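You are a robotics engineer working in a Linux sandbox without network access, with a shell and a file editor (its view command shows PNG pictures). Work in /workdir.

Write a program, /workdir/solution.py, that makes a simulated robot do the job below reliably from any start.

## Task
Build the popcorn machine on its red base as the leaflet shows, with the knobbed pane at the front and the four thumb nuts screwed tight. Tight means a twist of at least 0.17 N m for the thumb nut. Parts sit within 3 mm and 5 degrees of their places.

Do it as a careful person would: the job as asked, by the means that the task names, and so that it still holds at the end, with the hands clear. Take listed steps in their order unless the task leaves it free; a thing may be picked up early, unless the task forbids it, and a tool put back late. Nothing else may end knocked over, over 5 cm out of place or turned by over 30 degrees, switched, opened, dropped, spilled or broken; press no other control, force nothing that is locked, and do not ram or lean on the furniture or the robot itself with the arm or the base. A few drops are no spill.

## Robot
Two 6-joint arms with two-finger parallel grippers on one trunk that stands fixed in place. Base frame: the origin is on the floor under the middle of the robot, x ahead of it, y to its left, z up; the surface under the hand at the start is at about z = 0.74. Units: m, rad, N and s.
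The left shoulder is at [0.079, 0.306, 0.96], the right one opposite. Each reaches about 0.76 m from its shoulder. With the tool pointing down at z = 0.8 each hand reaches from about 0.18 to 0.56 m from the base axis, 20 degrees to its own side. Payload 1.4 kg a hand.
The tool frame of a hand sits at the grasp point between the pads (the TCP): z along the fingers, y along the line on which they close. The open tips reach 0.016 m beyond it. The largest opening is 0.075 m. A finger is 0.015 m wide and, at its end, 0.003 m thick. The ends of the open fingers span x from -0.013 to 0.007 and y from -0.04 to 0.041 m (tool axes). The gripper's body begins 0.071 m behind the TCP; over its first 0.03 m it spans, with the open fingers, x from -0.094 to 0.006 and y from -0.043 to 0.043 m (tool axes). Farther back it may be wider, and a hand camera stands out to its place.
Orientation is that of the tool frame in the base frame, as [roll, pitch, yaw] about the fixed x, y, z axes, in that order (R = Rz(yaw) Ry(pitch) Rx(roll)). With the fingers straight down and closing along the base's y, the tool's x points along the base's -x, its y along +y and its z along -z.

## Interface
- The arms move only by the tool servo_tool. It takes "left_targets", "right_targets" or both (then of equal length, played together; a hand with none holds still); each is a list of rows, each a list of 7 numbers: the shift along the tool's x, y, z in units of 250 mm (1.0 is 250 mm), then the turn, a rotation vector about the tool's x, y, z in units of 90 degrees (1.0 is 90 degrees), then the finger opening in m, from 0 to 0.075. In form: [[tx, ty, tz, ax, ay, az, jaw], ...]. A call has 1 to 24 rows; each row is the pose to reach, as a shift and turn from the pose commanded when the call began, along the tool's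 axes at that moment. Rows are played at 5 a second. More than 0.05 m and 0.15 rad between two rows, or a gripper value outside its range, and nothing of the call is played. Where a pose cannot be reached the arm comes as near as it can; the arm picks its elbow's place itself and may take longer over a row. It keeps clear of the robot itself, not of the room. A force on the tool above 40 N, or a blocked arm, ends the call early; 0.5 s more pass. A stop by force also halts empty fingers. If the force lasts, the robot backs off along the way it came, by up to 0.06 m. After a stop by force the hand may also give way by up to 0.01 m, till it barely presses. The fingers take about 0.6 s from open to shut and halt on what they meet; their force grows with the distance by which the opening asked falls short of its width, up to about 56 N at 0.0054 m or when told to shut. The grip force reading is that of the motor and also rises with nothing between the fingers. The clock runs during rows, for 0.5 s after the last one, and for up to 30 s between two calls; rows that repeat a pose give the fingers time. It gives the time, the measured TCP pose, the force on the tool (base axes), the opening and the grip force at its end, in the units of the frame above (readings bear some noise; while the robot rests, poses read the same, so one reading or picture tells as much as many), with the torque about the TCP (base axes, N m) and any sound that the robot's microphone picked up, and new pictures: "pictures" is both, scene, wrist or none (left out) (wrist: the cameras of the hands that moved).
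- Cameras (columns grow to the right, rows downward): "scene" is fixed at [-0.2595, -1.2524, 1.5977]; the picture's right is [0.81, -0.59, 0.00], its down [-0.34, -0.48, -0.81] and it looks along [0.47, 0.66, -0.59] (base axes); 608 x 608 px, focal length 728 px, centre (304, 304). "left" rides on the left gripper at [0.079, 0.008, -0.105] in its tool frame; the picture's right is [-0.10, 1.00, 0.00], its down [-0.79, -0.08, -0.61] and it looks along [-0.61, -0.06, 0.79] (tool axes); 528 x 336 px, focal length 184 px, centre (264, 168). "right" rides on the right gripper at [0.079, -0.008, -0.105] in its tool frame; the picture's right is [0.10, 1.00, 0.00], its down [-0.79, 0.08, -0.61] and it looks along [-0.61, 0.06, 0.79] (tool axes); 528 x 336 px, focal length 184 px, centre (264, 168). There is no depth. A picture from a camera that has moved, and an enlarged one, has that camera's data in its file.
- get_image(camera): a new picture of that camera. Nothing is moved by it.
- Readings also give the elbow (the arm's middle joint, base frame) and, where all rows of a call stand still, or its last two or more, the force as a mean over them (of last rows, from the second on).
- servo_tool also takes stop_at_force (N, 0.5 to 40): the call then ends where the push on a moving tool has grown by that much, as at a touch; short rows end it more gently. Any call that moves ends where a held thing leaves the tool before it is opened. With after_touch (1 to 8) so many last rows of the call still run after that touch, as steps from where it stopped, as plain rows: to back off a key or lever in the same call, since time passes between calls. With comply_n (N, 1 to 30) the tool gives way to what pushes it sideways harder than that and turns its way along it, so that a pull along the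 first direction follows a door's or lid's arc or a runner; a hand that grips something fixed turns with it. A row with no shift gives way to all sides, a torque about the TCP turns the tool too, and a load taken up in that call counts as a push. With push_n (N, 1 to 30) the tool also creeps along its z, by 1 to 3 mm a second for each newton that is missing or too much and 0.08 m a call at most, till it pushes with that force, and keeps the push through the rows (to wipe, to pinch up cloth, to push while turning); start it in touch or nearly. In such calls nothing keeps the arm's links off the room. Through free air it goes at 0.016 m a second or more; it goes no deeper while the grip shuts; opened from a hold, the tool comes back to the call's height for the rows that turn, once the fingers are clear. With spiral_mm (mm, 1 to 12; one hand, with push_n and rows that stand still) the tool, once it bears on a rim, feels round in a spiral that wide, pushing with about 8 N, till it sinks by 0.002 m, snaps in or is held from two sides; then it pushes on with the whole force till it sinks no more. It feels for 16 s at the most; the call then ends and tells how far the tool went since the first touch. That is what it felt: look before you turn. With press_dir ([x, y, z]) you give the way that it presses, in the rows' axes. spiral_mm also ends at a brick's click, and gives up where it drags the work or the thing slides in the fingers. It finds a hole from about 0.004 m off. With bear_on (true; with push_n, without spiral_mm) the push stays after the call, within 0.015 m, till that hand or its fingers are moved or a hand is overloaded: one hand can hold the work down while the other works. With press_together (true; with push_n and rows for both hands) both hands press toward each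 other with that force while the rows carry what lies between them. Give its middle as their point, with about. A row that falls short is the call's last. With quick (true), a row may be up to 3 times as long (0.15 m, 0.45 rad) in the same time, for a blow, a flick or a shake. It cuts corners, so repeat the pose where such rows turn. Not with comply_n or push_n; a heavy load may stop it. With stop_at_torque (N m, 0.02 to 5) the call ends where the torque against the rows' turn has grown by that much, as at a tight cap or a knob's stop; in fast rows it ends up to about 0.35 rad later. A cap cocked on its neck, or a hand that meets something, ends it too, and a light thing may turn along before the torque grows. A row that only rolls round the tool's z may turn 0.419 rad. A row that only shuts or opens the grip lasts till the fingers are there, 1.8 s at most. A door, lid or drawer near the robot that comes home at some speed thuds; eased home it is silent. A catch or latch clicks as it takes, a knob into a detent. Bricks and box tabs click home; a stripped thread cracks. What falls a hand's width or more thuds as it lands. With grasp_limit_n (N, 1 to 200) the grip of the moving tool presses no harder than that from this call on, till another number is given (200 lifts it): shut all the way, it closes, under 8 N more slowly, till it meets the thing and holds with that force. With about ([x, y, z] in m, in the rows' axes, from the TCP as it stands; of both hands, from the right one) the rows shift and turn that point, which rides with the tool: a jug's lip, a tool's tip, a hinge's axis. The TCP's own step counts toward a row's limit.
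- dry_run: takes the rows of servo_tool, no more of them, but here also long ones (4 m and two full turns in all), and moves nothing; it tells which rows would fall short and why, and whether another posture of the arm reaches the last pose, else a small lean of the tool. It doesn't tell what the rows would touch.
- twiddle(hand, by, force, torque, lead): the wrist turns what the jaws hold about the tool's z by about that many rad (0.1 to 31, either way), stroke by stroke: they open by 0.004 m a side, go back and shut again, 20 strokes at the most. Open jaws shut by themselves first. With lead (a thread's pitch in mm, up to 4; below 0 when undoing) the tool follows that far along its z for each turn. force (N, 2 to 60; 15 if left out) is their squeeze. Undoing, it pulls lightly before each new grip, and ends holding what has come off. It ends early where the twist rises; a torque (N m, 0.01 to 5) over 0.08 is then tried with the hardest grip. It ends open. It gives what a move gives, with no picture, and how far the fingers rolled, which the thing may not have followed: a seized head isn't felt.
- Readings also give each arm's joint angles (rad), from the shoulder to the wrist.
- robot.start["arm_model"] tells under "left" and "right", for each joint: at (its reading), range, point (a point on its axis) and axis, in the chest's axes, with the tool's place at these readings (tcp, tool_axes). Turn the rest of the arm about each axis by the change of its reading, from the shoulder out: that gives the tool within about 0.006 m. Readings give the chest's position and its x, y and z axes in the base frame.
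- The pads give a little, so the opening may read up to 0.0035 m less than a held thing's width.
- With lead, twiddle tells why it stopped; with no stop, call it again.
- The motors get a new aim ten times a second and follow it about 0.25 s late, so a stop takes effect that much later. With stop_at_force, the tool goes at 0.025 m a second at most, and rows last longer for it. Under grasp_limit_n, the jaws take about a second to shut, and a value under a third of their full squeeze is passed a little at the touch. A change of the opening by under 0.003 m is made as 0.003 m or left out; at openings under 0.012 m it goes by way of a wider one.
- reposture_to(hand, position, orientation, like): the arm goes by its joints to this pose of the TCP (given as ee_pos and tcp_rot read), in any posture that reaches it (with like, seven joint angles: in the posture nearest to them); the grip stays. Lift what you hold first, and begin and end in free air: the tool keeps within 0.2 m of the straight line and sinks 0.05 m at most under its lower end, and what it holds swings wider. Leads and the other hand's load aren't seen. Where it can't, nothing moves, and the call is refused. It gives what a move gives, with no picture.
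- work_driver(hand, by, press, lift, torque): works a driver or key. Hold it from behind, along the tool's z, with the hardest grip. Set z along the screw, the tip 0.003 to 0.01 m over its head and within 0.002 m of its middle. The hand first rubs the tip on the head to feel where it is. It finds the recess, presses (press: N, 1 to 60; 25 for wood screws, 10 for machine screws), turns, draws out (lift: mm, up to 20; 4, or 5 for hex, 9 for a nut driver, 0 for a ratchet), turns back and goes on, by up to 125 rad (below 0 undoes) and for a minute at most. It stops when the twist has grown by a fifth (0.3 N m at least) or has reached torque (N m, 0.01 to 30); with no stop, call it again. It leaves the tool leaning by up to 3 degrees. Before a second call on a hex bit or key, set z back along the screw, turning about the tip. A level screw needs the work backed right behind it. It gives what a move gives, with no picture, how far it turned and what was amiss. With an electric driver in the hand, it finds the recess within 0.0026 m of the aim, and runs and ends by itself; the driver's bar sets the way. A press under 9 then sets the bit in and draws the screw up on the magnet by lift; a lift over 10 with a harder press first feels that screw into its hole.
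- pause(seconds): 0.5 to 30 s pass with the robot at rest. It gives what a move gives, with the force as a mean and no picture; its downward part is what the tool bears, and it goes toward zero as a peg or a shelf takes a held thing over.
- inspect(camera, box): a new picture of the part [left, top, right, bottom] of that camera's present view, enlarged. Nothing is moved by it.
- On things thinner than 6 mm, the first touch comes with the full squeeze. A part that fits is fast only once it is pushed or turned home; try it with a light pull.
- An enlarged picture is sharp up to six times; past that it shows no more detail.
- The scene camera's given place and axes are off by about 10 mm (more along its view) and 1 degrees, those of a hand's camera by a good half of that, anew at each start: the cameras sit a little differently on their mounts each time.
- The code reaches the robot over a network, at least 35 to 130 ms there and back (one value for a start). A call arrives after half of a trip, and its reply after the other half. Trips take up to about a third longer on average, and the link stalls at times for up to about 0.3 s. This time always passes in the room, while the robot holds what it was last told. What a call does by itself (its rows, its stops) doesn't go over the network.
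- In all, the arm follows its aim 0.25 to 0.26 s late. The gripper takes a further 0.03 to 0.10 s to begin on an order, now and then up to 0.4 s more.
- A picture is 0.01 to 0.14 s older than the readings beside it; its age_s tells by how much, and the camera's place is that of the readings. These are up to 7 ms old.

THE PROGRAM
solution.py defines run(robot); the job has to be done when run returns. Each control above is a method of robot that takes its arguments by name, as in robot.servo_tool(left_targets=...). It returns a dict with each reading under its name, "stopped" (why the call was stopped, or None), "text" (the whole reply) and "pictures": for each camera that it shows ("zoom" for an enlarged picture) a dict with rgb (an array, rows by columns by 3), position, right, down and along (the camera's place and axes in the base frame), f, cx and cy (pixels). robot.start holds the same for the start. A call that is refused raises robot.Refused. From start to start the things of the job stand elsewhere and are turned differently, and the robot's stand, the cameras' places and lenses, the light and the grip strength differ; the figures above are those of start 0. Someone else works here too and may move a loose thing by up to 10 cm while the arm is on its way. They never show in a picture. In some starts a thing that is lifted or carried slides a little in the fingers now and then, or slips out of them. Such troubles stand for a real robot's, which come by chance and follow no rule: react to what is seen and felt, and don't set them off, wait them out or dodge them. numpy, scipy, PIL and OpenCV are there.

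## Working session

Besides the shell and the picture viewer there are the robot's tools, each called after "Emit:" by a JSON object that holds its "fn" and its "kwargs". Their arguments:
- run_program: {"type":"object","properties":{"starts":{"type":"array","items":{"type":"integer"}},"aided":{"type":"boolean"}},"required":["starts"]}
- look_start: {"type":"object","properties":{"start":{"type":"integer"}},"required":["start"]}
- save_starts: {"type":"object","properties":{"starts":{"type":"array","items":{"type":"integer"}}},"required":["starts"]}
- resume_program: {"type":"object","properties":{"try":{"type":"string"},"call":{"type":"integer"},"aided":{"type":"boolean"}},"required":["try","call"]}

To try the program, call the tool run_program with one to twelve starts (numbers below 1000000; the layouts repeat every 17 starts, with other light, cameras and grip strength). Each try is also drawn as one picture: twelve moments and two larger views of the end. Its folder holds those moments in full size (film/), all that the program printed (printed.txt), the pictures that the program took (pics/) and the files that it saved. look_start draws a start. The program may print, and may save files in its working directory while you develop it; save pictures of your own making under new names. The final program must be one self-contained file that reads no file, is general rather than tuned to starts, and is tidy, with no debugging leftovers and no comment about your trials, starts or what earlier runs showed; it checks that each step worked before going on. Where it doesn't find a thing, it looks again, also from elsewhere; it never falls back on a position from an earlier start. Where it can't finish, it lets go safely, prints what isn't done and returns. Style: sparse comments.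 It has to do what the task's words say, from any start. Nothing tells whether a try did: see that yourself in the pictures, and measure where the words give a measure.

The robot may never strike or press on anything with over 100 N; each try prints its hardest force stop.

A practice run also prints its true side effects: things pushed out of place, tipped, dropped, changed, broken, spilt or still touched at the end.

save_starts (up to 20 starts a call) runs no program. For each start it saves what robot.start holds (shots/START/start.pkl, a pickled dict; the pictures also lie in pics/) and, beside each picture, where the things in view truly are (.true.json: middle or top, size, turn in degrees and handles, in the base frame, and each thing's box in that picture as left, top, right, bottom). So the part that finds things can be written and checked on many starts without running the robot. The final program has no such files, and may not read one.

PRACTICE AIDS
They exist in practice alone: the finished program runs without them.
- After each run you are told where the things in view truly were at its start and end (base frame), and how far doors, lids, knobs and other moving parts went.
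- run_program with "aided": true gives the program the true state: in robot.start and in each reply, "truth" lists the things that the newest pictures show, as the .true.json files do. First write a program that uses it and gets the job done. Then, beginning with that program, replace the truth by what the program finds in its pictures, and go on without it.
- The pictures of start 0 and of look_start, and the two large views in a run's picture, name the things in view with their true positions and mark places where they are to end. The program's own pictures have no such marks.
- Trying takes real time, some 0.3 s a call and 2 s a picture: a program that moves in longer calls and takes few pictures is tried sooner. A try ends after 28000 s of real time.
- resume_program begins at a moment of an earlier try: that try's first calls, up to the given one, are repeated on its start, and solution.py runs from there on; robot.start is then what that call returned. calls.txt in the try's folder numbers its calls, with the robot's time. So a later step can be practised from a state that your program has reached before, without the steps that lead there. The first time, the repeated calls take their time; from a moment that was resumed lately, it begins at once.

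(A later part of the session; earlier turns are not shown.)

```bash
cd /workdir && cat src/50_world.py src/60_survey.py src/62_search.py src/64_kinds.py
```

```text
# ---------------------------------------------------------------- things and free paths

class Thing:
    """A part, whose pose is kept relative to what carries it: the table, a hand or the base."""

    def __init__(self, name, shape, T, carrier=None):
        self.name, self.shape, self.carrier, self.local = name, shape, carrier, T
        self.kind, self.grip, self.fitted = None, None, False

    def pose(self):
        return self.local if self.carrier is None else self.carrier.pose() @ self.local

    def put(self, T, carrier=None):
        self.carrier, self.local = carrier, T if carrier is None else inv(carrier.pose()) @ T

    def points(self, margin=0.0):
        return (apply(self.pose(), self.shape.hull)[:, None] + np.r_[np.eye(3), -np.eye(3)] * margin).reshape(-1, 3)

    def distance(self, points, T=None, within=0.1):
        local = apply(inv(self.pose() if T is None else T), points.reshape(-1, 3))
        hull = self.shape.hull
        out = norm(np.maximum(np.maximum(hull.min(0) - local, local - hull.max(0)), 0), axis=1)
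        near = out < within
        out[near] = np.maximum(self.shape.distance(local[near]), np.where(out[near] > 0, out[near], -1))
        return out.reshape(points.shape[:-1])


ARM_BALLS = [(1, (0, 0, z), 0.05) for z in (0, .07, .14, .2, .264)]
ARM_BALLS += [(2, (-.06, 0, z), 0.04) for z in (0, .06, .12, .18, .245)] + [(3, (0, 0, .074), 0.048)]


def arm_balls(q, side, jaw):
    """Centres and radii of spheres that fill the arm; the hand's come first."""
    F, hand = frames(q, side), hand_balls(jaw, side)
    links = np.stack([apply(F[link], at) for link, at, _ in ARM_BALLS], -2)
    return np.concatenate([apply(F[6], hand[:, :3]), links], -2), np.r_[hand[:, 3], [r for _, _, r in ARM_BALLS]]


class World:
    def __init__(self, robot):
        self.left, self.right = Arm(robot, 'left'), Arm(robot, 'right')
        self.table, self.things = 0.74, []
        body = Shape().block(310, 860, 760, 852).drum(70, 852, 70, 1600, (-40, 0))
        for side in (-1, 1):
            body.drum(110, 852, 110, 1010, (60, 300 * side))
        self.body = Thing('robot', body, np.eye(4))
        self.random = np.random.default_rng(0)

    def other(self, arm):
        return self.left if arm is self.right else self.right

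    def clearance(self, arm, q, jaw, skip=(), load=None, partner=True, extra=()):
        """Least distance from the arm, and from a load (thing, pose in the tool), to everything else."""
        q = np.atleast_2d(q)
        true = q + arm.error(q)
        centres, radii = arm_balls(true, arm.side, jaw)
        own = np.arange(len(radii)) >= len(radii) - len(ARM_BALLS)
        if load:
            points = apply(forward(true, arm.side) @ load[1], load[0].shape.hull)
            centres = np.concatenate([centres, points], 1)
            radii, own = np.r_[radii, np.zeros(points.shape[1])], np.r_[own, np.zeros(points.shape[1], bool)]
            skip = (*skip, load[0])
        least = (centres[..., 2] - radii).min(1) - self.table
        least = np.minimum(least, (self.body.distance(centres[:, ~own]) - radii[~own]).min(1) - 0.005)
        for thing in (*self.things, *extra):
            if thing not in skip:
                least = np.minimum(least, (thing.distance(centres) - radii).min(1))
        if partner:
            other = self.other(arm)
            theirs, sizes = arm_balls(other.q + other.error(other.q), other.side, other.gap)
            near = norm(centres[:, ::4, None] - theirs[::4], axis=-1).min((1, 2)) < 0.25
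            if near.any():
                apart = norm(centres[near, :, None] - theirs, axis=-1) - radii[:, None] - sizes
                least[near] = np.minimum(least[near], apart.min((1, 2)) - 0.005)
        return least

    def route(self, arm, goal, margin=0.025):
        """Joint waypoints to the goal through free air, by a small roadmap."""
        load = arm.held and (arm.held, arm.held.local)
        jaw = max(arm.gap, arm.jaw)

        def clear(q):
            return self.clearance(arm, q, jaw, load=load)

        def span(a, b):
            return norm((a - b) * (0.45, 0.4, 0.35, 0.22, 0.18, 0.13), axis=-1)

        def free(a, b):
            q = np.linspace(a, b, 3 + int(span(a, b) / 0.012))
            need = np.minimum(margin, (at_ends - 0.002 + 0.15 * span(q[:, None], ends)).min(1))
            return (clear(q[::4]) >= need[::4]).all() and (clear(q) >= need).all()

        ends = np.array([arm.q, goal])
        at_ends = clear(ends)
        if free(*ends):
            return [goal]
        nodes, blocked, passed = ends, {(0, 1)}, set()
        for scatter in (0.15, 0.3, 0.5):
            T = arm.pose(ends)[:, None]
            lifts = grid((0, 0.04, 0.09, 0.15), (0, 0.04, 0.09, 0.15))
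            backed = arm.joints(pose(lifts[0][:, None] * Z) @ T @ pose(-lifts[1][:, None] * Z))[0].reshape(-1, 6)
            mixed = arm.q + self.random.random((120, 1)) * (goal - arm.q) + self.random.normal(0, scatter, (120, 6))
            fresh = np.r_[backed, mixed + scatter * np.array([0, -1, 0, -1, 0, 0])].clip(LOW + 0.06, HIGH - 0.06)
            fresh[:, 2] = np.maximum(fresh[:, 2], 0.5)
            nodes = np.r_[nodes, fresh[clear(fresh) >= np.minimum(margin, at_ends.min() + 0.008)]]
            cost = span(nodes[:, None], nodes) + 0.05
            for i, j in blocked:
                cost[i, j] = cost[j, i] = np.inf
            for _ in range(150):
                before = dijkstra(cost, indices=1, return_predecessors=True)[1]
                path = [0]
                while path[-1] != 1 and before[path[-1]] >= 0:
                    path.append(before[path[-1]])
                if path[-1] != 1:
                    break
                for i, j in zip(path, path[1:]):
                    if (i, j) not in passed and not free(nodes[i], nodes[j]):
                        cost[i, j] = cost[j, i] = np.inf
                        blocked.add((i, j))
                        break
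                    passed.add((i, j))
                else:
                    return list(nodes[path[1:]])
        if margin > 0.012:
            return self.route(arm, goal, 0.012)
        raise Trouble('no free way for the %s arm' % arm.name)

    def travel(self, arm, goal):
        if not arm.in_step and self.clearance(arm, arm.q, arm.gap, load=arm.held and (arm.held, arm.held.local))[0] > 0.02:
            arm.resync()
        if not arm.glide(self.route(arm, goal), 0.7 if arm.held else 1.0):
            raise Trouble('the %s arm was stopped on its way' % arm.name)

    def screens(self, arm, *things):
        """What may hide these things from the arm's camera, apart from its own hand."""
        out = [(other.shape, other.pose(), 0.001) for other in self.things if other not in things and len(other.shape.lines)]
        return out + [(hand_solids(self.other(arm).gap), self.other(arm).pose(), 0.003)]

    def views(self, shape, pictures, *things):
        return [(shape, picture, hand_screen(picture, 0.0015) + self.screens(picture.arm, *things)) for picture in pictures]


# ---------------------------------------------------------------- calibration

def whitener(covariance):
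    return np.linalg.inv(np.linalg.cholesky(covariance))


def find_mount(pictures):
    """The camera's place on the hand, from pictures of the shut and the open fingers."""
    for picture in pictures:
        picture.T = picture.arm.given_mount
    views = [(finger_edges(picture.jaw), picture, ()) for picture in pictures]
    T, score = fit(views, np.eye(4), spread_of(7, 12), 70)[:2]
    return inv(T) @ pictures[0].T, score


def solve_arms(arms, mounts, sightings, base, table):
    """Joint errors and camera mounts that make all sightings of the base agree; gives its pose and the misfits."""
    terms = []
    for picture, T, information in sightings:
        J = jacobian(picture.q, picture.arm.side)
        J[:, :3] += np.cross(J[:, 3:], T[:3, 3] - picture.tool[:3, 3])
        covariance = 4 * np.linalg.inv(information + np.eye(6) * 1e4) + J.T @ J * 0.001 ** 2 + np.eye(6) * 0.0001 ** 2
        terms.append((inv(picture.T) @ T, whitener(covariance)))
    seen, weights = map(np.array, zip(*terms))
    q = np.array([picture.q for picture, _, _ in sightings])
    owner = np.array([arms.index(picture.arm) for picture, _, _ in sightings])
    level = upright((*base[:2, 3], table + BASE_TOP), yaw_of(base))

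    def misfits(x):
        out = np.zeros((len(q), 6))
        for k, (arm, (offset, mount, give)) in enumerate(zip(arms, x[6:].reshape(-1, 3, 6))):
            arm.offset, arm.mount, arm.give = offset, nudge(arm.given_mount, mount), GIVE + give
            mine = owner == k
            if mine.any():
                out[mine] = diff(arm.pose(q[mine]) @ arm.mount @ seen[mine], nudge(level, x[:6]))
        return (weights @ out[..., None])[..., 0]

    def residuals(x):
        out = misfits(x)
        out = [(out / np.sqrt(1 + (out ** 2).sum(1, keepdims=True) / 40)).ravel(), x / spread]
        for arm in arms:
            if arm in mounts:
                out.append(diff(inv(arm.mount @ inv(mounts[arm])), np.eye(4)) / ([0.0006, 0.0003, 0.0008] + [0.005, 0.004, 0.006]))
        return np.concatenate(out)

    spread = np.r_[0.1, 0.1, 0.002, 3e-4, 3e-4, 0.5, ([0.03] * 6 + [0.006] * 3 + [0.01] * 3 + list(GIVE * 0.5 + 1e-5)) * len(arms)]
    x = least_squares(residuals, np.zeros(len(spread)), x_scale=spread, max_nfev=30).x
    return nudge(level, x[:6]), norm(misfits(x), axis=1)


# ---------------------------------------------------------------- finding things on the table

CELL = 0.0025
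AREA = np.array([(0.16, -0.84), (0.86, 0.54)])
LYING = spread_of((10, 10, 1.5), (6, 6, 150))
ROUGH = spread_of((20, 20, 15), (40, 40, 150))


def table_grey(pictures, table):
    points = grid(np.arange(0.3, 0.7, 0.01), np.arange(-0.6, 0.4, 0.01), [table]).T
    colours = np.concatenate([p.sample(p.project(points)[None])[0][p.shows(points, hand_screen(p))] for p in pictures])
    return np.median(colours[np.ptp(colours, axis=1) < 0.35 * colours.max(1)], 0)


class Survey:
    """Pictures of the table, seen as maps of edges and colours at any height."""

    def __init__(self, world, pictures):
        self.world, self.pictures, self.maps = world, pictures, {}
        for picture in pictures:
            picture.place()
        self.cells = np.stack(np.meshgrid(*(np.arange(*span, CELL) for span in AREA.T), indexing='ij'), -1)

    def map(self, level):
        if level not in self.maps:
            points = np.dstack([self.cells, np.full(self.cells.shape[:2], self.world.table + level)])
            total, weights = 0, 1e-6
            for picture in self.pictures:
                coarse = points[::4, ::4]
                seen = picture.shows(coarse.reshape(-1, 3), hand_screen(picture)).reshape(coarse.shape[:2])
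                seen = cv2.resize(cv2.erode(np.uint8(seen), np.ones((2, 2))), points.shape[1::-1], interpolation=cv2.INTER_NEAREST)
                pixels = picture.project(points)
                weight = np.float32(seen / norm(points - picture.T[:3, 3], axis=-1) ** 4)[..., None]
                total = total + weight * np.dstack([edge_field(picture.sample(pixels), 1), colour_scores(picture, pixels)])
                weights = weights + weight
            self.maps[level] = np.float32(total / weights)
        return self.maps[level]

    def propose(self, shape, level, count):
        """Upright poses at which the shape's edges and colours at that level fit the map best."""
        lines = shape.lines[(abs(shape.lines[..., 2] - level) < 0.0035).all(1)]
        lengths = norm(lines[:, 1] - lines[:, 0], axis=1)
        index = np.repeat(np.arange(len(lines)), 1 + (lengths / CELL).astype(int))
        share = (np.arange(len(index)) - np.searchsorted(index, index) + 0.5) / np.bincount(index)[index]
        points = lines[index, 0] + share[:, None] * (lines[index, 1] - lines[index, 0])
        spots = shape.spots[abs(shape.spots[:, 2] - level) < 0.022]
        radius = norm(np.r_[points, spots[:, :3]][:, :2], axis=1).max()
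        half, layers = int(radius / CELL) + 2, self.map(level)
        best, best_yaw = np.full(layers.shape[:2], -1.0), np.zeros(layers.shape[:2])
        for yaw in np.arange(0, shape.period + 1e-6, min(0.2, 0.009 / radius)):
            R, kernel = turn(2, yaw), np.zeros((2 * half + 1, 2 * half + 1, layers.shape[2]), np.float32)
            along = unit(lines[index, 1] - lines[index, 0]) @ R.T
            i, j = (np.round((points @ R.T)[:, :2] / CELL).astype(int) + half).T
            np.add.at(kernel[..., :2], (i, j), doubled(along * (1, -1, 0)) * 2 / len(points))
            i, j = (np.round((spots[:, :3] @ R.T)[:, :2] / CELL).astype(int) + half).T
            np.add.at(kernel, (i, j, 2 + spots[:, 3].astype(int)), 1 / len(spots))
            response = sum(cv2.filter2D(layers[..., k], -1, kernel[..., k], borderType=cv2.BORDER_CONSTANT)
                           for k in range(layers.shape[2]) if kernel[..., k].any())
            best_yaw[response > best] = yaw
            best = np.maximum(best, response)
        return [upright((*self.cells[i, j], self.world.table), best_yaw[i, j]) for j, i in peaks_of(best, count, 9)]

    def judge(self, shape, T, thing=None, spread=LYING, count=3):
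        """The pose fitted in the pictures that show the place best, and how well it looks there."""
        points, ranked = apply(T, shape.hull[::max(1, len(shape.hull) // 40)]), []
        for picture in self.pictures:
            if picture.shows(points).mean() > 0.4:
                screens = hand_screen(picture) + self.world.screens(picture.arm, thing)
                ranked.append((picture.shows(points, screens).mean() ** 2 / norm(picture.T[:3, 3] - T[:3, 3]), picture, screens))
        results = []
        for worth, picture, screens in sorted(ranked, key=lambda item: -item[0])[:count]:
            view = (shape, picture, screens)
            fitted, score = fit([view], T, spread, 50 if spread is ROUGH else 12)[:2]
            results.append((score * colour_match(view, fitted), worth, fitted))
        if not results:
            return 0.0, T
        score = np.average([r[0] for r in results], weights=[r[1] + 1e-6 for r in results])
        return score, max(results, key=lambda r: r[0] * r[1])[2]

    def find(self, kind, spread=LYING, thing=None, count=5):
        """Places where a thing of this kind may stand, the likeliest first, as (score, pose)."""
        found, shape, lift = [], kind.shape, pose(kind.floor * Z)
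        for T in self.propose(Shape(shape.period).add(shape, lift), kind.level, 30):
            middle = apply(T, [(0, 0, 0.008)])
            if len(found) < count and all(other.distance(middle)[0] > 0.004 for other in self.world.things if other is not thing):
                turns = (0, PI) if shape.period == 2 * PI else (0,)
                found.append(max((self.judge(shape, T @ lift @ upright((0, 0, 0), a), thing, spread) for a in turns), key=lambda r: r[0]))
        return sorted(found, key=lambda r: -r[0]) or [(0.0, None)]


# ---------------------------------------------------------------- the parts and where to grip them

def degrees(first, last, step):
    return np.radians(np.arange(first, last + 1e-6, step))


def round_grips(z, tilts):
    heading, tilt = grid(degrees(0, 345, 15), tilts)
    return tool(z * MM * Z, heading, tilt), 0.3 * abs(tilt - 0.15)


def flat_grips(points, tilts, headings=(0, PI)):
    index, heading, tilt = grid(range(len(points)), headings, tilts)
    points = np.array(points, float)[index.astype(int)]
    return tool(points[:, :3] * MM, heading, tilt), points[:, 3] + 0.3 * abs(tilt - 0.1)


def wall_grips(radius, z, angles, tilts, cost=0.0):
    poses, costs = flat_grips([(0, radius, z, cost)], tilts)
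    return (upright((0, 0, 0), angles)[:, None] @ poses).reshape(-1, 4, 4), np.tile(costs, len(angles))


def joined(*families):
    return tuple(np.concatenate(column) for column in zip(*families))


class Kind:
    """A shape, its level that shows best from above, and grips with their costs and the width they close on."""

    def __init__(self, shape, level, width, grips, floor=0.0):
        self.shape, self.level, self.width, self.floor = shape, level * MM, width * MM, floor * MM
        self.grips, self.costs = grips
        self.opening, self.squeeze, self.passable = min(self.width + 0.018, OPEN), 200, level > 60 and width < 5


def plate_grips(a, z, lower):
    """Grips on the top edge of an upright plate, and on its sides at these heights."""
    top = [(x, 0, z, abs(x) / 250) for x in np.linspace(12 - a / 2, a / 2 - 12, 7)]
    sides = [flat_grips([(x, 0, low, 0.4) for low in lower], degrees(45, 105, 15), [heading])
             for x, heading in ((10 - a / 2, 0), (a / 2 - 10, PI))]
    return joined(flat_grips(top, degrees(-30, 70, 10)), *sides)


def pane_kind(a, knob=False):
    return Kind(pane_shape(a, knob), 129, 3, plate_grips(a, 119, (70, 95, 115)))


def socket_grips():
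    walls = [([(i * 94.1, j * 65, -8, 0) for i, j in CORNERS], (-PI / 2, PI / 2)), ([(i * 80, j * 79.1, -8, 0) for i, j in CORNERS], (0, PI))]
    poses, costs = joined(*(flat_grips(points, degrees(14, 34, 10), headings) for points, headings in walls))
    return poses @ pose((0.001, 0, -0.016)), costs


TILTS = degrees(-20, 50, 10)
KINDS = {
    'base': Kind(base_shape(), 50, 7.8, socket_grips(), floor=50),
    'pan': Kind(pan_shape(), 20, 3, joined(wall_grips(47.5, 22, np.array([0, PI]), TILTS),
                                           wall_grips(62.5, 22, np.array([1, 3]) * PI / 2, TILTS, 0.2))),
    'heater': Kind(heater_shape(), 22, 51, round_grips(20, TILTS)),
    'pot': Kind(pot_shape(), 48, 4, wall_grips(42.5, 48, degrees(0, 345, 15), TILTS)),
    'stirrer': Kind(stirrer_shape(), 8, 18, round_grips(29, TILTS)),
    'lid': Kind(lid_shape(), 7, 21, round_grips(31, TILTS)),
    'post': Kind(post_shape(), 157, 20, flat_grips([(0, 0, z, abs(z - 130) / 500) for z in (70, 100, 130, 150)],
                                                   degrees(-30, 100, 10), degrees(0, 270, 90))),
    'narrow pane': pane_kind(118),
    'wide pane': pane_kind(148),
    'knobbed pane': pane_kind(148, True),
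    'roof': Kind(roof_shape(), 8, 16, flat_grips([(x, -10, 27, abs(x) / 100) for x in (-20, 0, 20)], TILTS)),
    'nut': Kind(nut_shape(), 11, 25, round_grips(17, TILTS)),
    'cup': Kind(cup_shape(), 41, 41, round_grips(39, TILTS)),
    'sign': Kind(sign_shape(), 62, 4, plate_grips(110, 56, [48])),
}
RACKS = (
    ('pane rack', pane_rack(), 0.134, [('sign', (0, 0, 13)), ('knobbed pane', (0, 50, 5)), ('narrow pane', (0, 100, 5)),
                                       ('narrow pane', (0, 150, 5)), ('wide pane', (0, 200, 5))]),
    ('post rack', post_rack(), 0.163, [('post', (0, y, 6)) for y in (-90, -30, 30, 90)]),
)
```

```bash
cd /workdir && cat src/70_scene.py src/74_handling.py
```

```text
# ---------------------------------------------------------------- learning the scene

def viewpoints(arm, target, distance, heading, pitch, roll):
    """Tool poses from which the camera sees the target beside the fingers."""
    R = tool(np.zeros(3), heading, pitch, roll)[..., :3, :3]
    return pose(target - R @ (-np.sin(0.3), 0, np.cos(0.3)) * distance[:, None] - R @ arm.mount[:3, 3], R)


def bearing(arm, point):
    return np.arctan2(*(point - shoulder(arm.side))[1::-1])


class Scene(World):
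    """Calibrates the arms and finds the parts."""

    def add(self, name, T):
        thing = Thing(name, KINDS[name].shape, T)
        thing.kind = KINDS[name]
        self.things.append(thing)
        return thing

    def named(self, name):
        return [thing for thing in self.things if thing.name == name]

    def rest(self, arm):
        q = inverse(tool(shoulder(arm.side) + (0.12, 0.2 * arm.side, 0.1), 1.03 * arm.side, 0.5), arm.side)[0]
        if norm(q - arm.q) > 0.1:
            self.travel(arm, q)

    def sweep(self, arm, shift=0.0):
        """Pictures of the table from above, on this arm's side."""
        pictures, (width, height) = [], arm.view_size()
        if arm.jaw < OPEN and not arm.held:
            arm.grip(OPEN)
        for heading in np.array((-0.15, -0.9) if arm is self.left else (-0.7, -0.1, 0.55)) + shift:
            for r, z, pitch in ((0.26, 1.0, 0.05), (0.32, 1.1, 0.45)):
                p = shoulder(arm.side) * (1, 1, 0) + turn(2, heading) @ (r, 0, z)
                T = tool(p + np.arange(0, 0.12, 0.02)[:, None] * Z, heading, pitch + np.arange(6) * 0.12)
                q, room = inverse(T, arm.side)
                usable = np.flatnonzero((room > 0.03) & (self.clearance(arm, q, OPEN) > 0.025))
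                if len(usable):
                    self.travel(arm, q[usable[0]])
                    pictures += [arm.photo([left * width, 0, (left + 0.5) * width, height / 2]) for left in (0.04, 0.46)]
        return pictures

    def finger_pictures(self, arm):
        width, height = arm.view_size()
        pictures = []
        for jaw in (0, OPEN):
            arm.grip(jaw, 7)
            pictures.append(arm.photo([0.3 * width, 0.3 * height, 0.7 * width, 0.7 * height]))
        return pictures

    def circle_round(self, arm, T, count=10):
        """Pictures of the base from postures that differ as much as they can."""
        draw, target = self.random.uniform, T[:3, 3]
        q, room = arm.joints(viewpoints(arm, target, draw(0.24, 0.42, 3000), bearing(arm, target) + draw(-1.3, 1.3, 3000),
                                        draw(-0.2, 0.9, 3000), draw(-2, 2, 3000)))
        q = q[room > 0.15][:300]
        q = q[self.clearance(arm, q, OPEN) > 0.03]
        chosen, pictures = list(q[:1]), []
        while 0 < len(chosen) < count:
            chosen.append(q[norm((q[:, None] - chosen) * (3, 1, 1, 1, 1.3, 0.7), axis=2).min(1).argmax()])
        while chosen:
            try:
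                self.travel(arm, chosen.pop(int(norm(arm.q - chosen, axis=1).argmin())))
                pictures.append(arm.close_up(target + grid((-0.12, 0.12), (-0.12, 0.12), (-0.02, 0.02)).T))
            except Trouble:
                continue
        self.rest(arm)
        return pictures

    def calibrate(self, T, mounts):
        """Work out both arms' errors from views of the base; gives the base's pose and those views."""
        arms, shape = [self.left, self.right], KINDS['base'].shape
        pictures = [picture for arm in arms for picture in self.circle_round(arm, T)]
        for spread, reach in ((spread_of(20, 40), 100), (spread_of(4, 10), 30), (spread_of(3, 10), 15)):
            sightings = []
            for picture in pictures:
                picture.place()
                seen, score, information, _ = fit([(shape, picture, hand_screen(picture))], T, spread, reach)
                if score > 0.5:
                    sightings.append((picture, seen, information))
            if len(sightings) < 6:
                raise Trouble('the base was not seen often enough')
            T, misfits = solve_arms(arms, mounts, sightings, T, self.table)
        if min(sum(p.arm is arm and m < 6 for (p, _, _), m in zip(sightings, misfits)) for arm in arms) < 7:
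            raise Trouble('the views of the base disagree')
        return T, pictures

    def facing(self, T, pictures):
        """The base's pose, turned so that the label is at its front."""
        redness = []
        for way in (1, -1):
            points, scores = apply(T, grid((-70, -40, 30, 75), [-83.5 * way], (-10, -36)).T * MM), [0.5]
            for picture in pictures:
                picture.place()
                if unit(picture.T[:3, 3] - points.mean(0)) @ T[:3, 1] * way < -0.15:
                    seen = picture.shows(points, hand_screen(picture))
                    scores += list(colour_scores(picture, picture.project(points)[None])[0, seen, 0])
            redness.append(np.mean(scores))
        return T @ upright((0, 0, 0), PI * (redness[0] > redness[1]))

    def learn(self):
        arms, mounts = (self.left, self.right), {}
        self.things = [Thing('unseen', Shape().block(700, 1800, 0, 190), pose((0.6, 0, self.table)))]
        for arm in arms:
            self.rest(arm)
        for attempt in range(3):
            pictures = []
            for arm in arms:
                own = self.sweep(arm, 0.15 * attempt * (-1) ** attempt)
                arm.grey, pictures = table_grey(own, self.table), pictures + own
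                mount, score = find_mount(self.finger_pictures(arm))
                if score > 0.6:
                    arm.mount = mounts[arm] = mount
                self.rest(arm)
            unseen, self.things = self.things, []
            try:
                found = Survey(self, [p for p in pictures if p.arm is self.right]).find(KINDS['base'], ROUGH)
                self.things = unseen
                T, views = self.calibrate(found[0][1], mounts)
                self.table, self.things = T[2, 3] - BASE_TOP, []
                self.base = self.add('base', self.facing(T, pictures + views))
                self.take_stock(Survey(self, pictures))
                return
            except Trouble as trouble:
                print('Looking again:', trouble)
                self.things = unseen
        raise Trouble('not all parts were found')

    def take_stock(self, survey):
        for name, rack, level, slots in RACKS:
            whole = Shape(rack.period).add(rack)
            for kind, at in slots:
                whole.add(KINDS[kind].shape, pose(np.array(at) * MM))
            score, T = survey.find(Kind(whole, level / MM, 0, (None, None)))[0]
            if score < 0.2:
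                raise Trouble('the %s was not found' % name)
            self.things.append(Thing(name, rack, T))
            for kind, at in slots:
                self.add(kind, T @ pose(np.array(at) * MM))
        self.fence_leaflet(survey)
        for name in ('roof', 'pan', 'pot', 'lid', 'heater', 'cup', 'stirrer', 'nut', 'nut', 'nut', 'nut'):
            score, T = survey.find(KINDS[name])[0]
            if score < 0.25:
                raise Trouble('the %s was not found' % name)
            self.add(name, T)
        parts = [thing for thing in self.things if thing.kind]
        self.table_edge = min(apply(part.pose(), part.shape.hull)[:, 0].min() for part in parts) - 0.01

    def fence_leaflet(self, survey):
        """The leaflet on its stand shows as the largest pale patch at the back."""
        pale = (survey.map(0.008)[..., 2 + COLOURS.index('cream')] > 0.7) & (survey.cells[..., 0] > 0.55)
        pale = cv2.morphologyEx(cv2.morphologyEx(np.uint8(pale), cv2.MORPH_OPEN, np.ones((3, 3))), cv2.MORPH_CLOSE, np.ones((9, 9)))
        count, labels, stats, _ = cv2.connectedComponentsWithStats(pale)
        for label in range(1, count):
            if stats[label, cv2.CC_STAT_AREA] * CELL ** 2 > 0.012 and stats[label, cv2.CC_STAT_WIDTH] * CELL > 0.25:
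                points = survey.cells[labels == label]
                front, (right, left) = np.percentile(points[:, 0], 2), np.percentile(points[:, 1], (1, 99))
                shape = Shape()
                for k in range(4):
                    shape.block(200, (left - right) / MM, 0, 70 + 60 * k, (100 + 25 * k, 0))
                self.things.append(Thing('leaflet', shape, pose((front, (left + right) / 2, self.table))))


# ---------------------------------------------------------------- looking, picking up and putting down

STEADY = spread_of(3, 4)
NUDGED = spread_of((6, 6, 2), (6, 6, 80))
GRIPPED = spread_of((4, 0.8, 4), (12, 80, 12))
LIFT, BACK = 0.04, 0.055


def up(height):
    return pose(np.asarray(height)[..., None] * Z)


def spun(angle):
    return upright((0, 0, 0), angle)


def turned(T, period):
    """All poses that are as good as T for a shape with this symmetry."""
    return T @ spun(np.arange(0, 2 * PI - 1e-6, period or PI / 12))


def around(point, size):
    return point + grid(*[(-size, size)] * 3).T


def in_hand(thing):
    """Where a held thing is expected, centred and square between the pads, and how far it may be from there."""
    hand, pinch = thing.carrier.pose(), thing.local @ thing.grip
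    T = hand @ pose(-pinch[1, 3] * Y) @ about(pinch[:3, 3], np.cross(pinch[:3, 1], Y)) @ thing.local
    carry = lever(T[:3, 3] - hand[:3, 3]) @ np.kron(np.eye(2), hand[:3, :3])
    return T, carry @ GRIPPED @ carry.T


def slips(thing):
    """Poses to which a held thing may have slid or swung between the pads."""
    hand = thing.carrier.pose()
    return [up(-drop) @ about(hand[:3, 3], swing * hand[:3, 1]) @ in_hand(thing)[0]
            for swing in (0, 0.2, -0.2, 0.45, -0.45) for drop in (0.008, 0.016, 0.024, 0.034)]


def cheapest(costs, count):
    return np.unravel_index(np.argsort(costs, None)[:min(count, np.isfinite(costs).sum())], costs.shape)


def taking(T, grips):
    at = T @ grips
    return np.stack([at @ up(-BACK), at @ up(-BACK / 2), at, up(LIFT) @ at], -3)


def giving(T, grips, depth):
    at = T @ grips
    return np.stack([up(depth + 0.02) @ at, up(depth / 2) @ at, at, at @ up(-0.035)], -3)


class Handling(Scene):
    """Looks at single parts, picks them up and lets them go."""

    def match(self, views, prior, spread, others=()):
        """The best fit near the prior, or else near other poses; None if the pictures do not show the thing."""
        best = fit(views, prior, spread / 4, 20)
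        for T in [prior, *nudge(prior, self.random.multivariate_normal(np.zeros(6), spread, 3)), *others]:
            other = fit(views, T, spread, 50)
            if other[1] > best[1] + 0.04:
                best = other
            if best[1] > 0.62:
                break
        seen(views, best[0], prior, best[1])
        return best if best[1] > 0.38 and colour_match(views[0], best[0]) > 0.15 else None

    def look(self, arm, thing, spread=NUDGED):
        """Move the thing's estimate to where the arm's camera shows it; False if it does not."""
        pictures, prior, others = [arm.close_up(thing.points(0.015))], thing.pose(), ()
        if isinstance(thing.carrier, Arm):
            prior, spread = in_hand(thing)
            spread, others = spread + (arm is not thing.carrier) * 2 * STEADY, slips(thing)
        found = self.match(self.views(thing.shape, pictures, thing), prior, spread, others)
        if found:
            thing.put(found[0], thing.carrier)
        return bool(found)

    def view(self, arm, points, distance=0.24, things=(), across=0 * Z):
        """Take the camera to where it looks down on points of these things, unhindered and across a given line."""
        draw, target = self.random.uniform, points.mean(0)
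        pitch, far = draw(-0.4, 0.9, 1500), draw(0.95, 1.7, 1500) ** 2
        T = viewpoints(arm, target, far * distance, bearing(arm, target) + draw(-1.2, 1.2, 1500), pitch, draw(-0.8, 0.8, 1500))
        q, eyes = arm.joints(T)[0], (T @ arm.mount)[:, :3, 3]
        costs = 0.5 * (self.effort(arm, T[:, None]) + pitch) + 0.2 * norm(q - arm.q, axis=1) + 1.5 * far + 2 * (unit(eyes - target) @ across) ** 2
        best = cheapest(costs, 150)[0]
        best = best[self.clearance(arm, q[best], arm.jaw) > 0.04] if len(best) else best
        if not len(best):
            raise Trouble('no view for the %s arm' % arm.name)
        screens = self.screens(arm, *things)
        hidden = np.array([1 - unhidden(points, eye, screens).mean() for eye in eyes[best]])
        self.travel(arm, q[best[np.argmin(costs[best] + 3 * hidden)]])

    def effort(self, arm, tools):
        """How awkward each run of tool poses is; infinite if out of reach."""
        q, room = arm.joints(tools)
        room = room.min(-1)
        return np.where(room > 0.03, 0.05 / room.clip(0.01) + 0.08 * (q[..., 4:] ** 2).sum(-1).mean(-1), np.inf)

    def crowding(self, arm, tools, jaw, skip=(), extra=()):
        """A cost for each run of tool poses that passes close to things; infinite if the hand would touch."""
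        q, least = arm.joints(tools)[0], np.zeros(0)
        if len(q):
            least = self.clearance(arm, q.reshape(-1, 6), jaw, skip, partner=False, extra=extra).reshape(q.shape[:-1]).min(-1)
        return np.where(least > 0.0002, 0.002 / (least.clip(0) + 0.003), np.inf)

    def grasp(self, arm, thing, grip):
        """Close the hand on a thing, with the tool at this pose in the thing's frame."""
        kind = thing.kind
        arm.jaw = kind.opening
        self.travel(arm, arm.joints(thing.pose() @ grip @ up(-BACK))[0])
        for back, spread in ((BACK, NUDGED), (0.008, STEADY + NUDGED / 16)):
            arm.reach(thing.pose() @ grip @ up(-back), 0.004)
            before = thing.pose()
            if not self.look(arm, thing, spread):
                arm.line(before @ grip @ up(-BACK))
                raise Lost(thing)
            if norm(diff(thing.pose() @ grip, before @ grip)[:3]) > 0.003:
                arm.reach(thing.pose() @ grip @ up(-back), 0.004)
        arm.reach(thing.pose() @ grip, 0.002)
        arm.grip(0, 6, grasp_limit_n=kind.squeeze)
        if not -0.0036 < arm.gap - kind.width < 0.004 or arm.gap < 0.0008:
            arm.grip(kind.opening)
            arm.line(arm.pose() @ up(-BACK))
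            raise Lost(thing)
        thing.put(thing.pose(), arm)
        thing.grip, arm.held = grip, thing
        thing.put(in_hand(thing)[0], arm)

    def check_hold(self, arm):
        """See how the thing lies in the hand; True if it has shifted there."""
        thing, before = arm.held, arm.held.pose()
        if not self.look(arm, thing):
            log('not seen in hand')
        return norm(diff(thing.pose(), before)[:3]) > 0.005

    def pick(self, arm, thing, grip):
        if arm.held is thing:
            return
        self.rest(self.other(arm))
        self.grasp(arm, thing, grip)
        raised = up(LIFT) @ thing.pose()
        for _ in range(3):
            arm.reach(raised @ inv(thing.local), 0.005)
            if not self.check_hold(arm):
                break

    def let_go(self, arm, carrier=None):
        thing = arm.held
        if thing.carrier is arm:
            thing.put(thing.pose(), carrier)
        arm.held, arm.sag = None, 0 * arm.sag
        arm.send([arm.q] * 4, arm.gap + 0.01)
        arm.line(arm.pose() @ up(-0.035))

    def set_down(self, arm, T):
        thing = arm.held
        self.travel(arm, arm.joints(up(LIFT) @ T @ inv(thing.local))[0])
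        self.check_hold(arm)
        arm.reach(up(0.01) @ T @ inv(thing.local), 0.003)
        arm.line(up(-0.002) @ T @ inv(thing.local), 0.004, force=-1.5 * Z, at=thing.local[:3, 3])
        self.let_go(arm)
        thing.put(upright((*thing.pose()[:2, 3], T[2, 3]), yaw_of(thing.pose())))
```

```bash
cd /workdir && cat src/76_moving.py
```

```text
# ---------------------------------------------------------------- bringing things within reach

TRAIL = 0.19


def ball_gap(first, second):
    return (cdist(first[0], second[0]) - first[1][:, None] - second[1]).min()


@functools.cache
def hand_gaps(kind):
    """Least distance between the hands, for each pair of a left and a right grip on the same thing."""
    left, right = hand_balls(kind.opening, 1), hand_balls(kind.opening, -1)
    theirs = apply(kind.grips, right[:, :3]).reshape(-1, 3)
    return np.array([((cdist(mine, theirs) - left[:, 3:]).min(0).reshape(-1, len(right)) - right[:, 3]).min(1)
                     for mine in apply(kind.grips, left[:, :3])])


class Moving(Handling):
    """Chooses grips, passes parts from hand to hand and draws heavy things nearer."""

    def take_costs(self, arm, thing, wanted=0.0):
        """For each grip, the cost of taking the thing from where it is."""
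        kind = thing.kind
        if isinstance(thing.carrier, Arm):
            apart = norm(diff(kind.grips, inv(thing.local)) * (1, 1, 1, 0.1, 0.1, 0.1), axis=1)
            return np.where((apart == apart.min()) & (arm is thing.carrier), 0, np.inf)
        runs = taking(thing.pose(), kind.grips)
        costs = self.effort(arm, runs) + kind.costs
        usable = np.isfinite(costs + wanted)
        costs[usable] += self.crowding(arm, runs[usable, :3], kind.opening, [thing] * (thing is self.base))
        return costs

    def give_costs(self, thing, goals, depth, wanted=0.0):
        """For each grip, the cost of fitting the thing with the right hand, and the best of the goals."""
        kind = thing.kind
        runs = giving(self.base.pose() @ goals[:, None], kind.grips, depth)
        rough = self.effort(self.right, runs) + kind.costs
        costs = np.full(rough.shape, np.inf)
        best = cheapest(rough + wanted, 600)
        for k in set(best[0]):
            mine = best[1][best[0] == k]
            ghost, jaw = Thing(thing.name, thing.shape, goals[k], self.base), kind.width + 0.01
            costs[k, mine] = rough[k, mine] + np.maximum(self.crowding(self.right, runs[k, mine, :2], jaw, [thing]),
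                                                         self.crowding(self.right, runs[k, mine, 2:], jaw, [thing], [ghost]))
        return costs.min(0), goals[costs.argmin(0)]

    def fetch(self, thing, goals, depth):
        """Get the thing into the right hand, held so that it can be fitted; gives the goal to use."""
        kind, right = thing.kind, self.right
        for relays in range(3):
            take = self.take_costs(right, thing)
            give, goal = self.give_costs(thing, goals, depth, take)
            cost, grips, meetings = (take + give).min(), [(take + give).argmin()], []
            log('direct', thing.name, cost.round(2))
            if cost > 1.6 + relays:
                ideal, ideal_goal = self.give_costs(thing, goals, depth)
                plan = self.plan_passes(thing, take, ideal) if kind.passable else self.plan_relay(thing, ideal)
                if plan and plan[0] < cost + 0.6:
                    if not kind.passable:
                        self.relay(thing, *plan[1:])
                        continue
                    (cost, grips, meetings), goal = plan, ideal_goal
            if not np.isfinite(cost):
                break
            self.pick(self.left if len(meetings) == 1 else right, thing, kind.grips[grips[0]])
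            for grip, meeting in zip(grips[1:], meetings):
                self.hand_over(thing, meeting, kind.grips[grip])
            return goal[grips[-1]]
        raise Trouble('the %s could not be brought within reach' % thing.name)

    def plan_passes(self, thing, take_right, give):
        """Cost, grips and meeting poses for getting a thing to the right hand by way of the left."""
        kind, arms = thing.kind, (self.left, self.right)
        x, y, z, yaw, roll = grid((0.33, 0.42), (-0.02, 0.07), (0.23, 0.3), degrees(0, 340, 20), (-PI / 2, 0, PI / 2))
        meetings = pose(np.c_[x, y, self.table + z], turn(2, yaw) @ turn(0, roll)) @ up(-kind.level / 2)
        points = apply(meetings, thing.shape.hull)
        meetings = meetings[np.min([other.distance(points).min(1) for other in self.things if other is not thing], 0) > 0.035]
        left, right = (np.float32(self.effort(arm, taking(meetings[:, None], kind.grips)[..., (0, 2), :, :])) for arm in arms)
        gaps, take_left, checked = hand_gaps(kind), self.take_costs(self.left, thing), {}
        pairs = np.array([(column[:, None] + right).min(0) for column in left.T]) + kind.costs[:, None]
        pairs = 0.5 * pairs + np.where(gaps > 0.01, 0.006 / gaps.clip(0.001), np.inf)

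        def meet(i, j):
            for m in cheapest(left[:, i] + right[:, j], 25)[0]:
                angles = [arm.joints(run[:3])[0] for arm, run in zip(arms, taking(meetings[m], kind.grips[[i, j]]))]
                balls = [[arm_balls(q + arm.error(q), arm.side, kind.opening) for q in run] for arm, run in zip(arms, angles)]
                if (min(ball_gap(balls[0][a], balls[1][b]) for a, b in ((2, 2), (2, 1), (1, 2), (2, 0), (0, 2))) > 0.01
                        and min(self.clearance(arm, q, kind.opening, [thing], partner=False).min() for arm, q in zip(arms, angles)) > 0.025):
                    return meetings[m]
            pairs[i, j] = np.inf

        for _ in range(60):
            second_hand = (pairs + take_right).min(1) + 0.5
            total = np.minimum(take_left, second_hand)[:, None] + pairs + give
            i, j = np.unravel_index(total.argmin(), total.shape)
            if not np.isfinite(total[i, j]):
                break
            steps = [(i, (pairs[i] + take_right).argmin())] * int(second_hand[i] < take_left[i]) + [(i, j)]
            checked.update({pair: meet(*pair) for pair in steps if pair not in checked})
            if all(checked[pair] is not None for pair in steps):
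                log('pass', total[i, j].round(2), [(round(gaps[p] * 1000), checked[p][:3, 3] * 1000, kind.grips[p[0]][:3, 3] * 1000, kind.grips[p[0]][:3, 2], kind.grips[p[1]][:3, 3] * 1000, kind.grips[p[1]][:3, 2]) for p in steps])
                return total[i, j], [pair[1] for pair in steps[:-1]] + [i, j], [checked[pair] for pair in steps]
        return None

    def hand_over(self, thing, meeting, grip):
        giver = thing.carrier
        taker = self.other(giver)
        self.travel(giver, giver.joints(meeting @ inv(thing.local))[0])
        giver.reach(meeting @ inv(thing.local), 0.005)
        self.check_hold(giver)
        self.grasp(taker, thing, grip)
        self.let_go(giver)
        self.rest(giver)
        self.check_hold(taker)

    def plan_relay(self, thing, give, keep_off=()):
        """Cost, arm, grip and free place for setting a thing down where the right hand can take it well."""
        kind, draw, plans = thing.kind, self.random.uniform, []
        radius = norm(thing.shape.hull[:, :2], axis=1).max()
        points = np.c_[draw(self.table_edge + radius + 0.01, 0.62, 6000), draw(-0.7, 0.15, 6000), [self.table + 0.01] * 6000]
        room = np.min([other.distance(points) for other in (*self.things, *keep_off) if other is not thing], 0) - radius
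        (free,) = cheapest(np.where(room > 0.014, draw(size=6000), np.inf), 1500)
        spots = upright(points[free] - 0.01 * Z, draw(-PI, PI, len(free)))
        (seconds,) = cheapest(give + draw(0, 0.15, len(give)), 24)
        onward = (self.effort(self.right, taking(spots[:, None], kind.grips[seconds])[..., 2:, :, :]) + give[seconds]).min(1, initial=np.inf)
        spots, rough = spots[np.isfinite(onward)], (onward + 0.01 / room[free].clip(0, 0.05))[np.isfinite(onward)]
        for arm in (self.right, self.left):
            take = self.take_costs(arm, thing)
            (firsts,) = cheapest(take + draw(0, 0.15, len(take)), 16)
            runs = taking(spots[:, None], kind.grips[firsts])
            costs = self.effort(arm, runs[..., ::2, :, :]) + take[firsts] + rough[:, None]
            for s, k in zip(*cheapest(costs, 60)):
                plans.append((costs[s, k] + self.crowding(arm, runs[s, k:k + 1], kind.opening, [thing])[0], arm, kind.grips[firsts[k]], spots[s]))
        for cost, arm, grip, spot in sorted(plans, key=lambda plan: plan[0])[:30]:
            runs, ghost = taking(spot, kind.grips[seconds]), Thing(thing.name, thing.shape, spot)
            if np.isfinite(cost + (self.effort(self.right, runs) + self.crowding(self.right, runs[:, :3], kind.opening, [thing], [ghost])).min()):
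                log('relay', thing.name, arm.name, cost.round(2), spot[:3, 3] * 1000, grip[:3, 3] * 1000, grip[:3, 2])
                return cost, arm, grip, spot
        return None

    def relay(self, thing, arm, grip, spot):
        self.pick(arm, thing, grip)
        self.set_down(arm, spot)

    def misplacement(self, T):
        """How far a pose of the base is from those at which the right arm can do all the work; under 1 will do."""
        offset = T[..., :2, 3] - shoulder(-1)[:2]
        askew = abs(wrap(yaw_of(T) - np.arctan2(offset[..., 1], offset[..., 0])))
        lane = norm(T[..., None, :2, 3] - self.lane(), axis=-1).min(-1, initial=1)
        return np.max([abs(abs(askew - PI / 2) - PI / 4) / 0.2, 0.75 * (askew < PI / 2), abs(norm(offset, axis=-1) - 0.345) / 0.05,
                       (self.table_edge + 0.115 - T[..., 0, 3]) / 0.045, (0.21 - lane) / 0.04], 0)

    def lane(self):
        """Places that the right arm has to pass to take panes that the left cannot reach."""
        points = np.zeros((0, 2))
        for thing in self.things:
            if thing.kind and thing.kind.passable and thing.carrier is None:
                runs = taking(thing.pose(), thing.kind.grips)
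                if self.effort(self.left, runs).min() > 1:
                    wrist = apply(runs[self.effort(self.right, runs).argmin(), 0], -TIP)
                    points = np.r_[points, np.linspace(shoulder(-1), wrist, 20)[:, :2]]
        return points

    def plan_drag(self, count=4000, steps=24):
        """A grip on the base, and the poses through which it trails behind the hand."""
        base, arm, draw = self.base, self.right, self.random.uniform
        riders = [thing for thing in self.things if thing is base or thing.carrier is base]
        take = self.take_costs(arm, base)
        if not np.isfinite(take).any():
            raise Trouble('the base is out of reach')
        chosen = self.random.choice(cheapest(take, 12)[0], count)
        grips = base.kind.grips[chosen]
        hitch = grips[:, :3, 3] * (1, 1, 0)
        length, swing = draw(0.03, 0.45, count), np.linspace(draw(-1.7, 1.7, count), draw(-1.7, 1.7, count), steps).T
        yaw = yaw_of(base.pose()) + np.c_[0 * length, np.cumsum(np.sin(swing), 1) * length[:, None] / steps / TRAIL]
        way = yaw[:, :-1] + np.arctan2(hitch[:, 1], hitch[:, 0])[:, None] + swing
        walked = np.cumsum(np.dstack([np.cos(way), np.sin(way), 0 * way]), 1) * length[:, None, None] / steps
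        hand = apply(base.pose(), hitch)[:, None] + np.concatenate([0 * walked[:, :1], walked], 1)
        paths = upright(hand, yaw) @ pose(-hitch)[:, None]
        costs = 1.5 * self.misplacement(paths[:, -1]).clip(0.25) + length + 0.2 * (swing ** 2).mean(1) + 0.5 * take[chosen]
        (best,) = cheapest(costs, 150)
        paths, grips, costs = paths[best], grips[best], costs[best]
        costs += 0.5 * self.effort(arm, paths[:, ::3] @ grips[:, None]) + 20 * (self.table_edge + 0.07 - paths[..., 0, 3].min(1)).clip(0)
        loose = [thing for thing in self.things if thing.name in ('nut', 'cup')]
        gaps = {thing: self.footprint_gap(paths, thing) for thing in self.things if thing not in riders}
        for thing, gap in gaps.items():
            costs += 0.25 * (gap < 0.025) if thing in loose else (0.025 - gap[:]).clip(0) * 30 + 3 * (gap < min(0.004, self.footprint_gap(paths[:1, :1], thing)[0] - 0.001))
        (best,) = cheapest(costs, 25)
        runs = paths[best, ::4] @ grips[best, None]
        costs = costs[best] + 0.5 * self.crowding(arm, runs, 0.008, riders + loose)
        if not np.isfinite(costs).any():
            raise Trouble('no way was found to draw the base nearer')
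        k = best[costs.argmin()]
        log('drag plan', costs.min().round(2), paths[k, -1][:3, 3] * 1000, self.misplacement(paths[k, -1]), [(t.name, (g[k] * 1000).round()) for t, g in gaps.items() if g[k] < 0.03])
        return grips[k], paths[k], [thing for thing in loose if gaps[thing][k] < 0.025]

    def footprint_gap(self, paths, thing):
        """For each path of the base, how near it comes to the thing, seen from above."""
        points = np.unique((thing.points()[::6, :2] / 0.004).round(), axis=0) * 0.004
        local = abs(apply(inv(paths[:, ::2]), np.c_[points, 0 * points[:, 0]])[..., :2]) - (0.098, 0.089)
        return (norm(local.clip(0), axis=-1) + local.max(-1).clip(None, 0)).min((1, 2))

    def drag(self, grip, path):
        """Pinch the wall of a socket, take part of the weight and draw the base along."""
        arm, base, at = self.right, self.base, 0.012 * Z
        self.grasp(arm, base, grip)
        tools = up(0.002) @ path @ inv(path[0]) @ arm.pose()
        along = np.r_[0, np.cumsum(norm(np.diff(tools[:, :3, 3], axis=0), axis=1))]
        pull, done = np.zeros(3), 0
        for stroke in range(int(along[-1] / 0.015) + 8):
            done += norm(tools[done:done + 12, :2, 3] - arm.pose()[:2, 3], axis=1).argmin()
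            twist = diff(arm.pose(), tools[done])[5]
            log('drag', done, pull, (diff(arm.pose(), tools[done]) * 1000), arm.gap)
            if along[-1] - along[done] < 0.004 or abs(twist) > 0.2 or arm.gap < 0.004:
                break
            pull = arm.force(at) * (1, 1, 0)
            pull = pull * min(1, 17 / (norm(pull) + 1e-6)) + Z * min(4 + 3 * stroke, 9)
            ahead = np.searchsorted(along, along[done] + 0.022).clip(0, len(along) - 1)
            if not arm.steer(between(tools[done], tools[ahead], 5), pull, at):
                break
        arm.steer([arm.pose()] * 4, pull * np.linspace(0.75, 0, 4)[:, None], at)
        T = base.pose()
        self.let_go(arm)
        base.put(upright((*T[:2, 3], path[0, 2, 3]), yaw_of(T)))

    def bring_base(self):
        for _ in range(6):
            if self.misplacement(self.base.pose()) < 1:
                return
            grip, path, in_the_way = self.plan_drag()
            for thing in in_the_way:
                plan = self.plan_relay(thing, thing.kind.costs, [Thing('way', Shape().block(230, 210, -50, 0), T) for T in path[::4]])
                if plan:
                    self.relay(thing, *plan[1:])
            self.drag(grip, path)
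            self.view(self.right, self.base.points(), 0.26, [self.base])
            if not self.look(self.right, self.base, 4 * NUDGED):
                raise Lost(self.base)
            log('base', self.base.pose()[:3, 3] * 1000, self.misplacement(self.base.pose()), diff(self.base.pose(), path[-1]) * 1000)
        raise Trouble('the base could not be drawn nearer')
```

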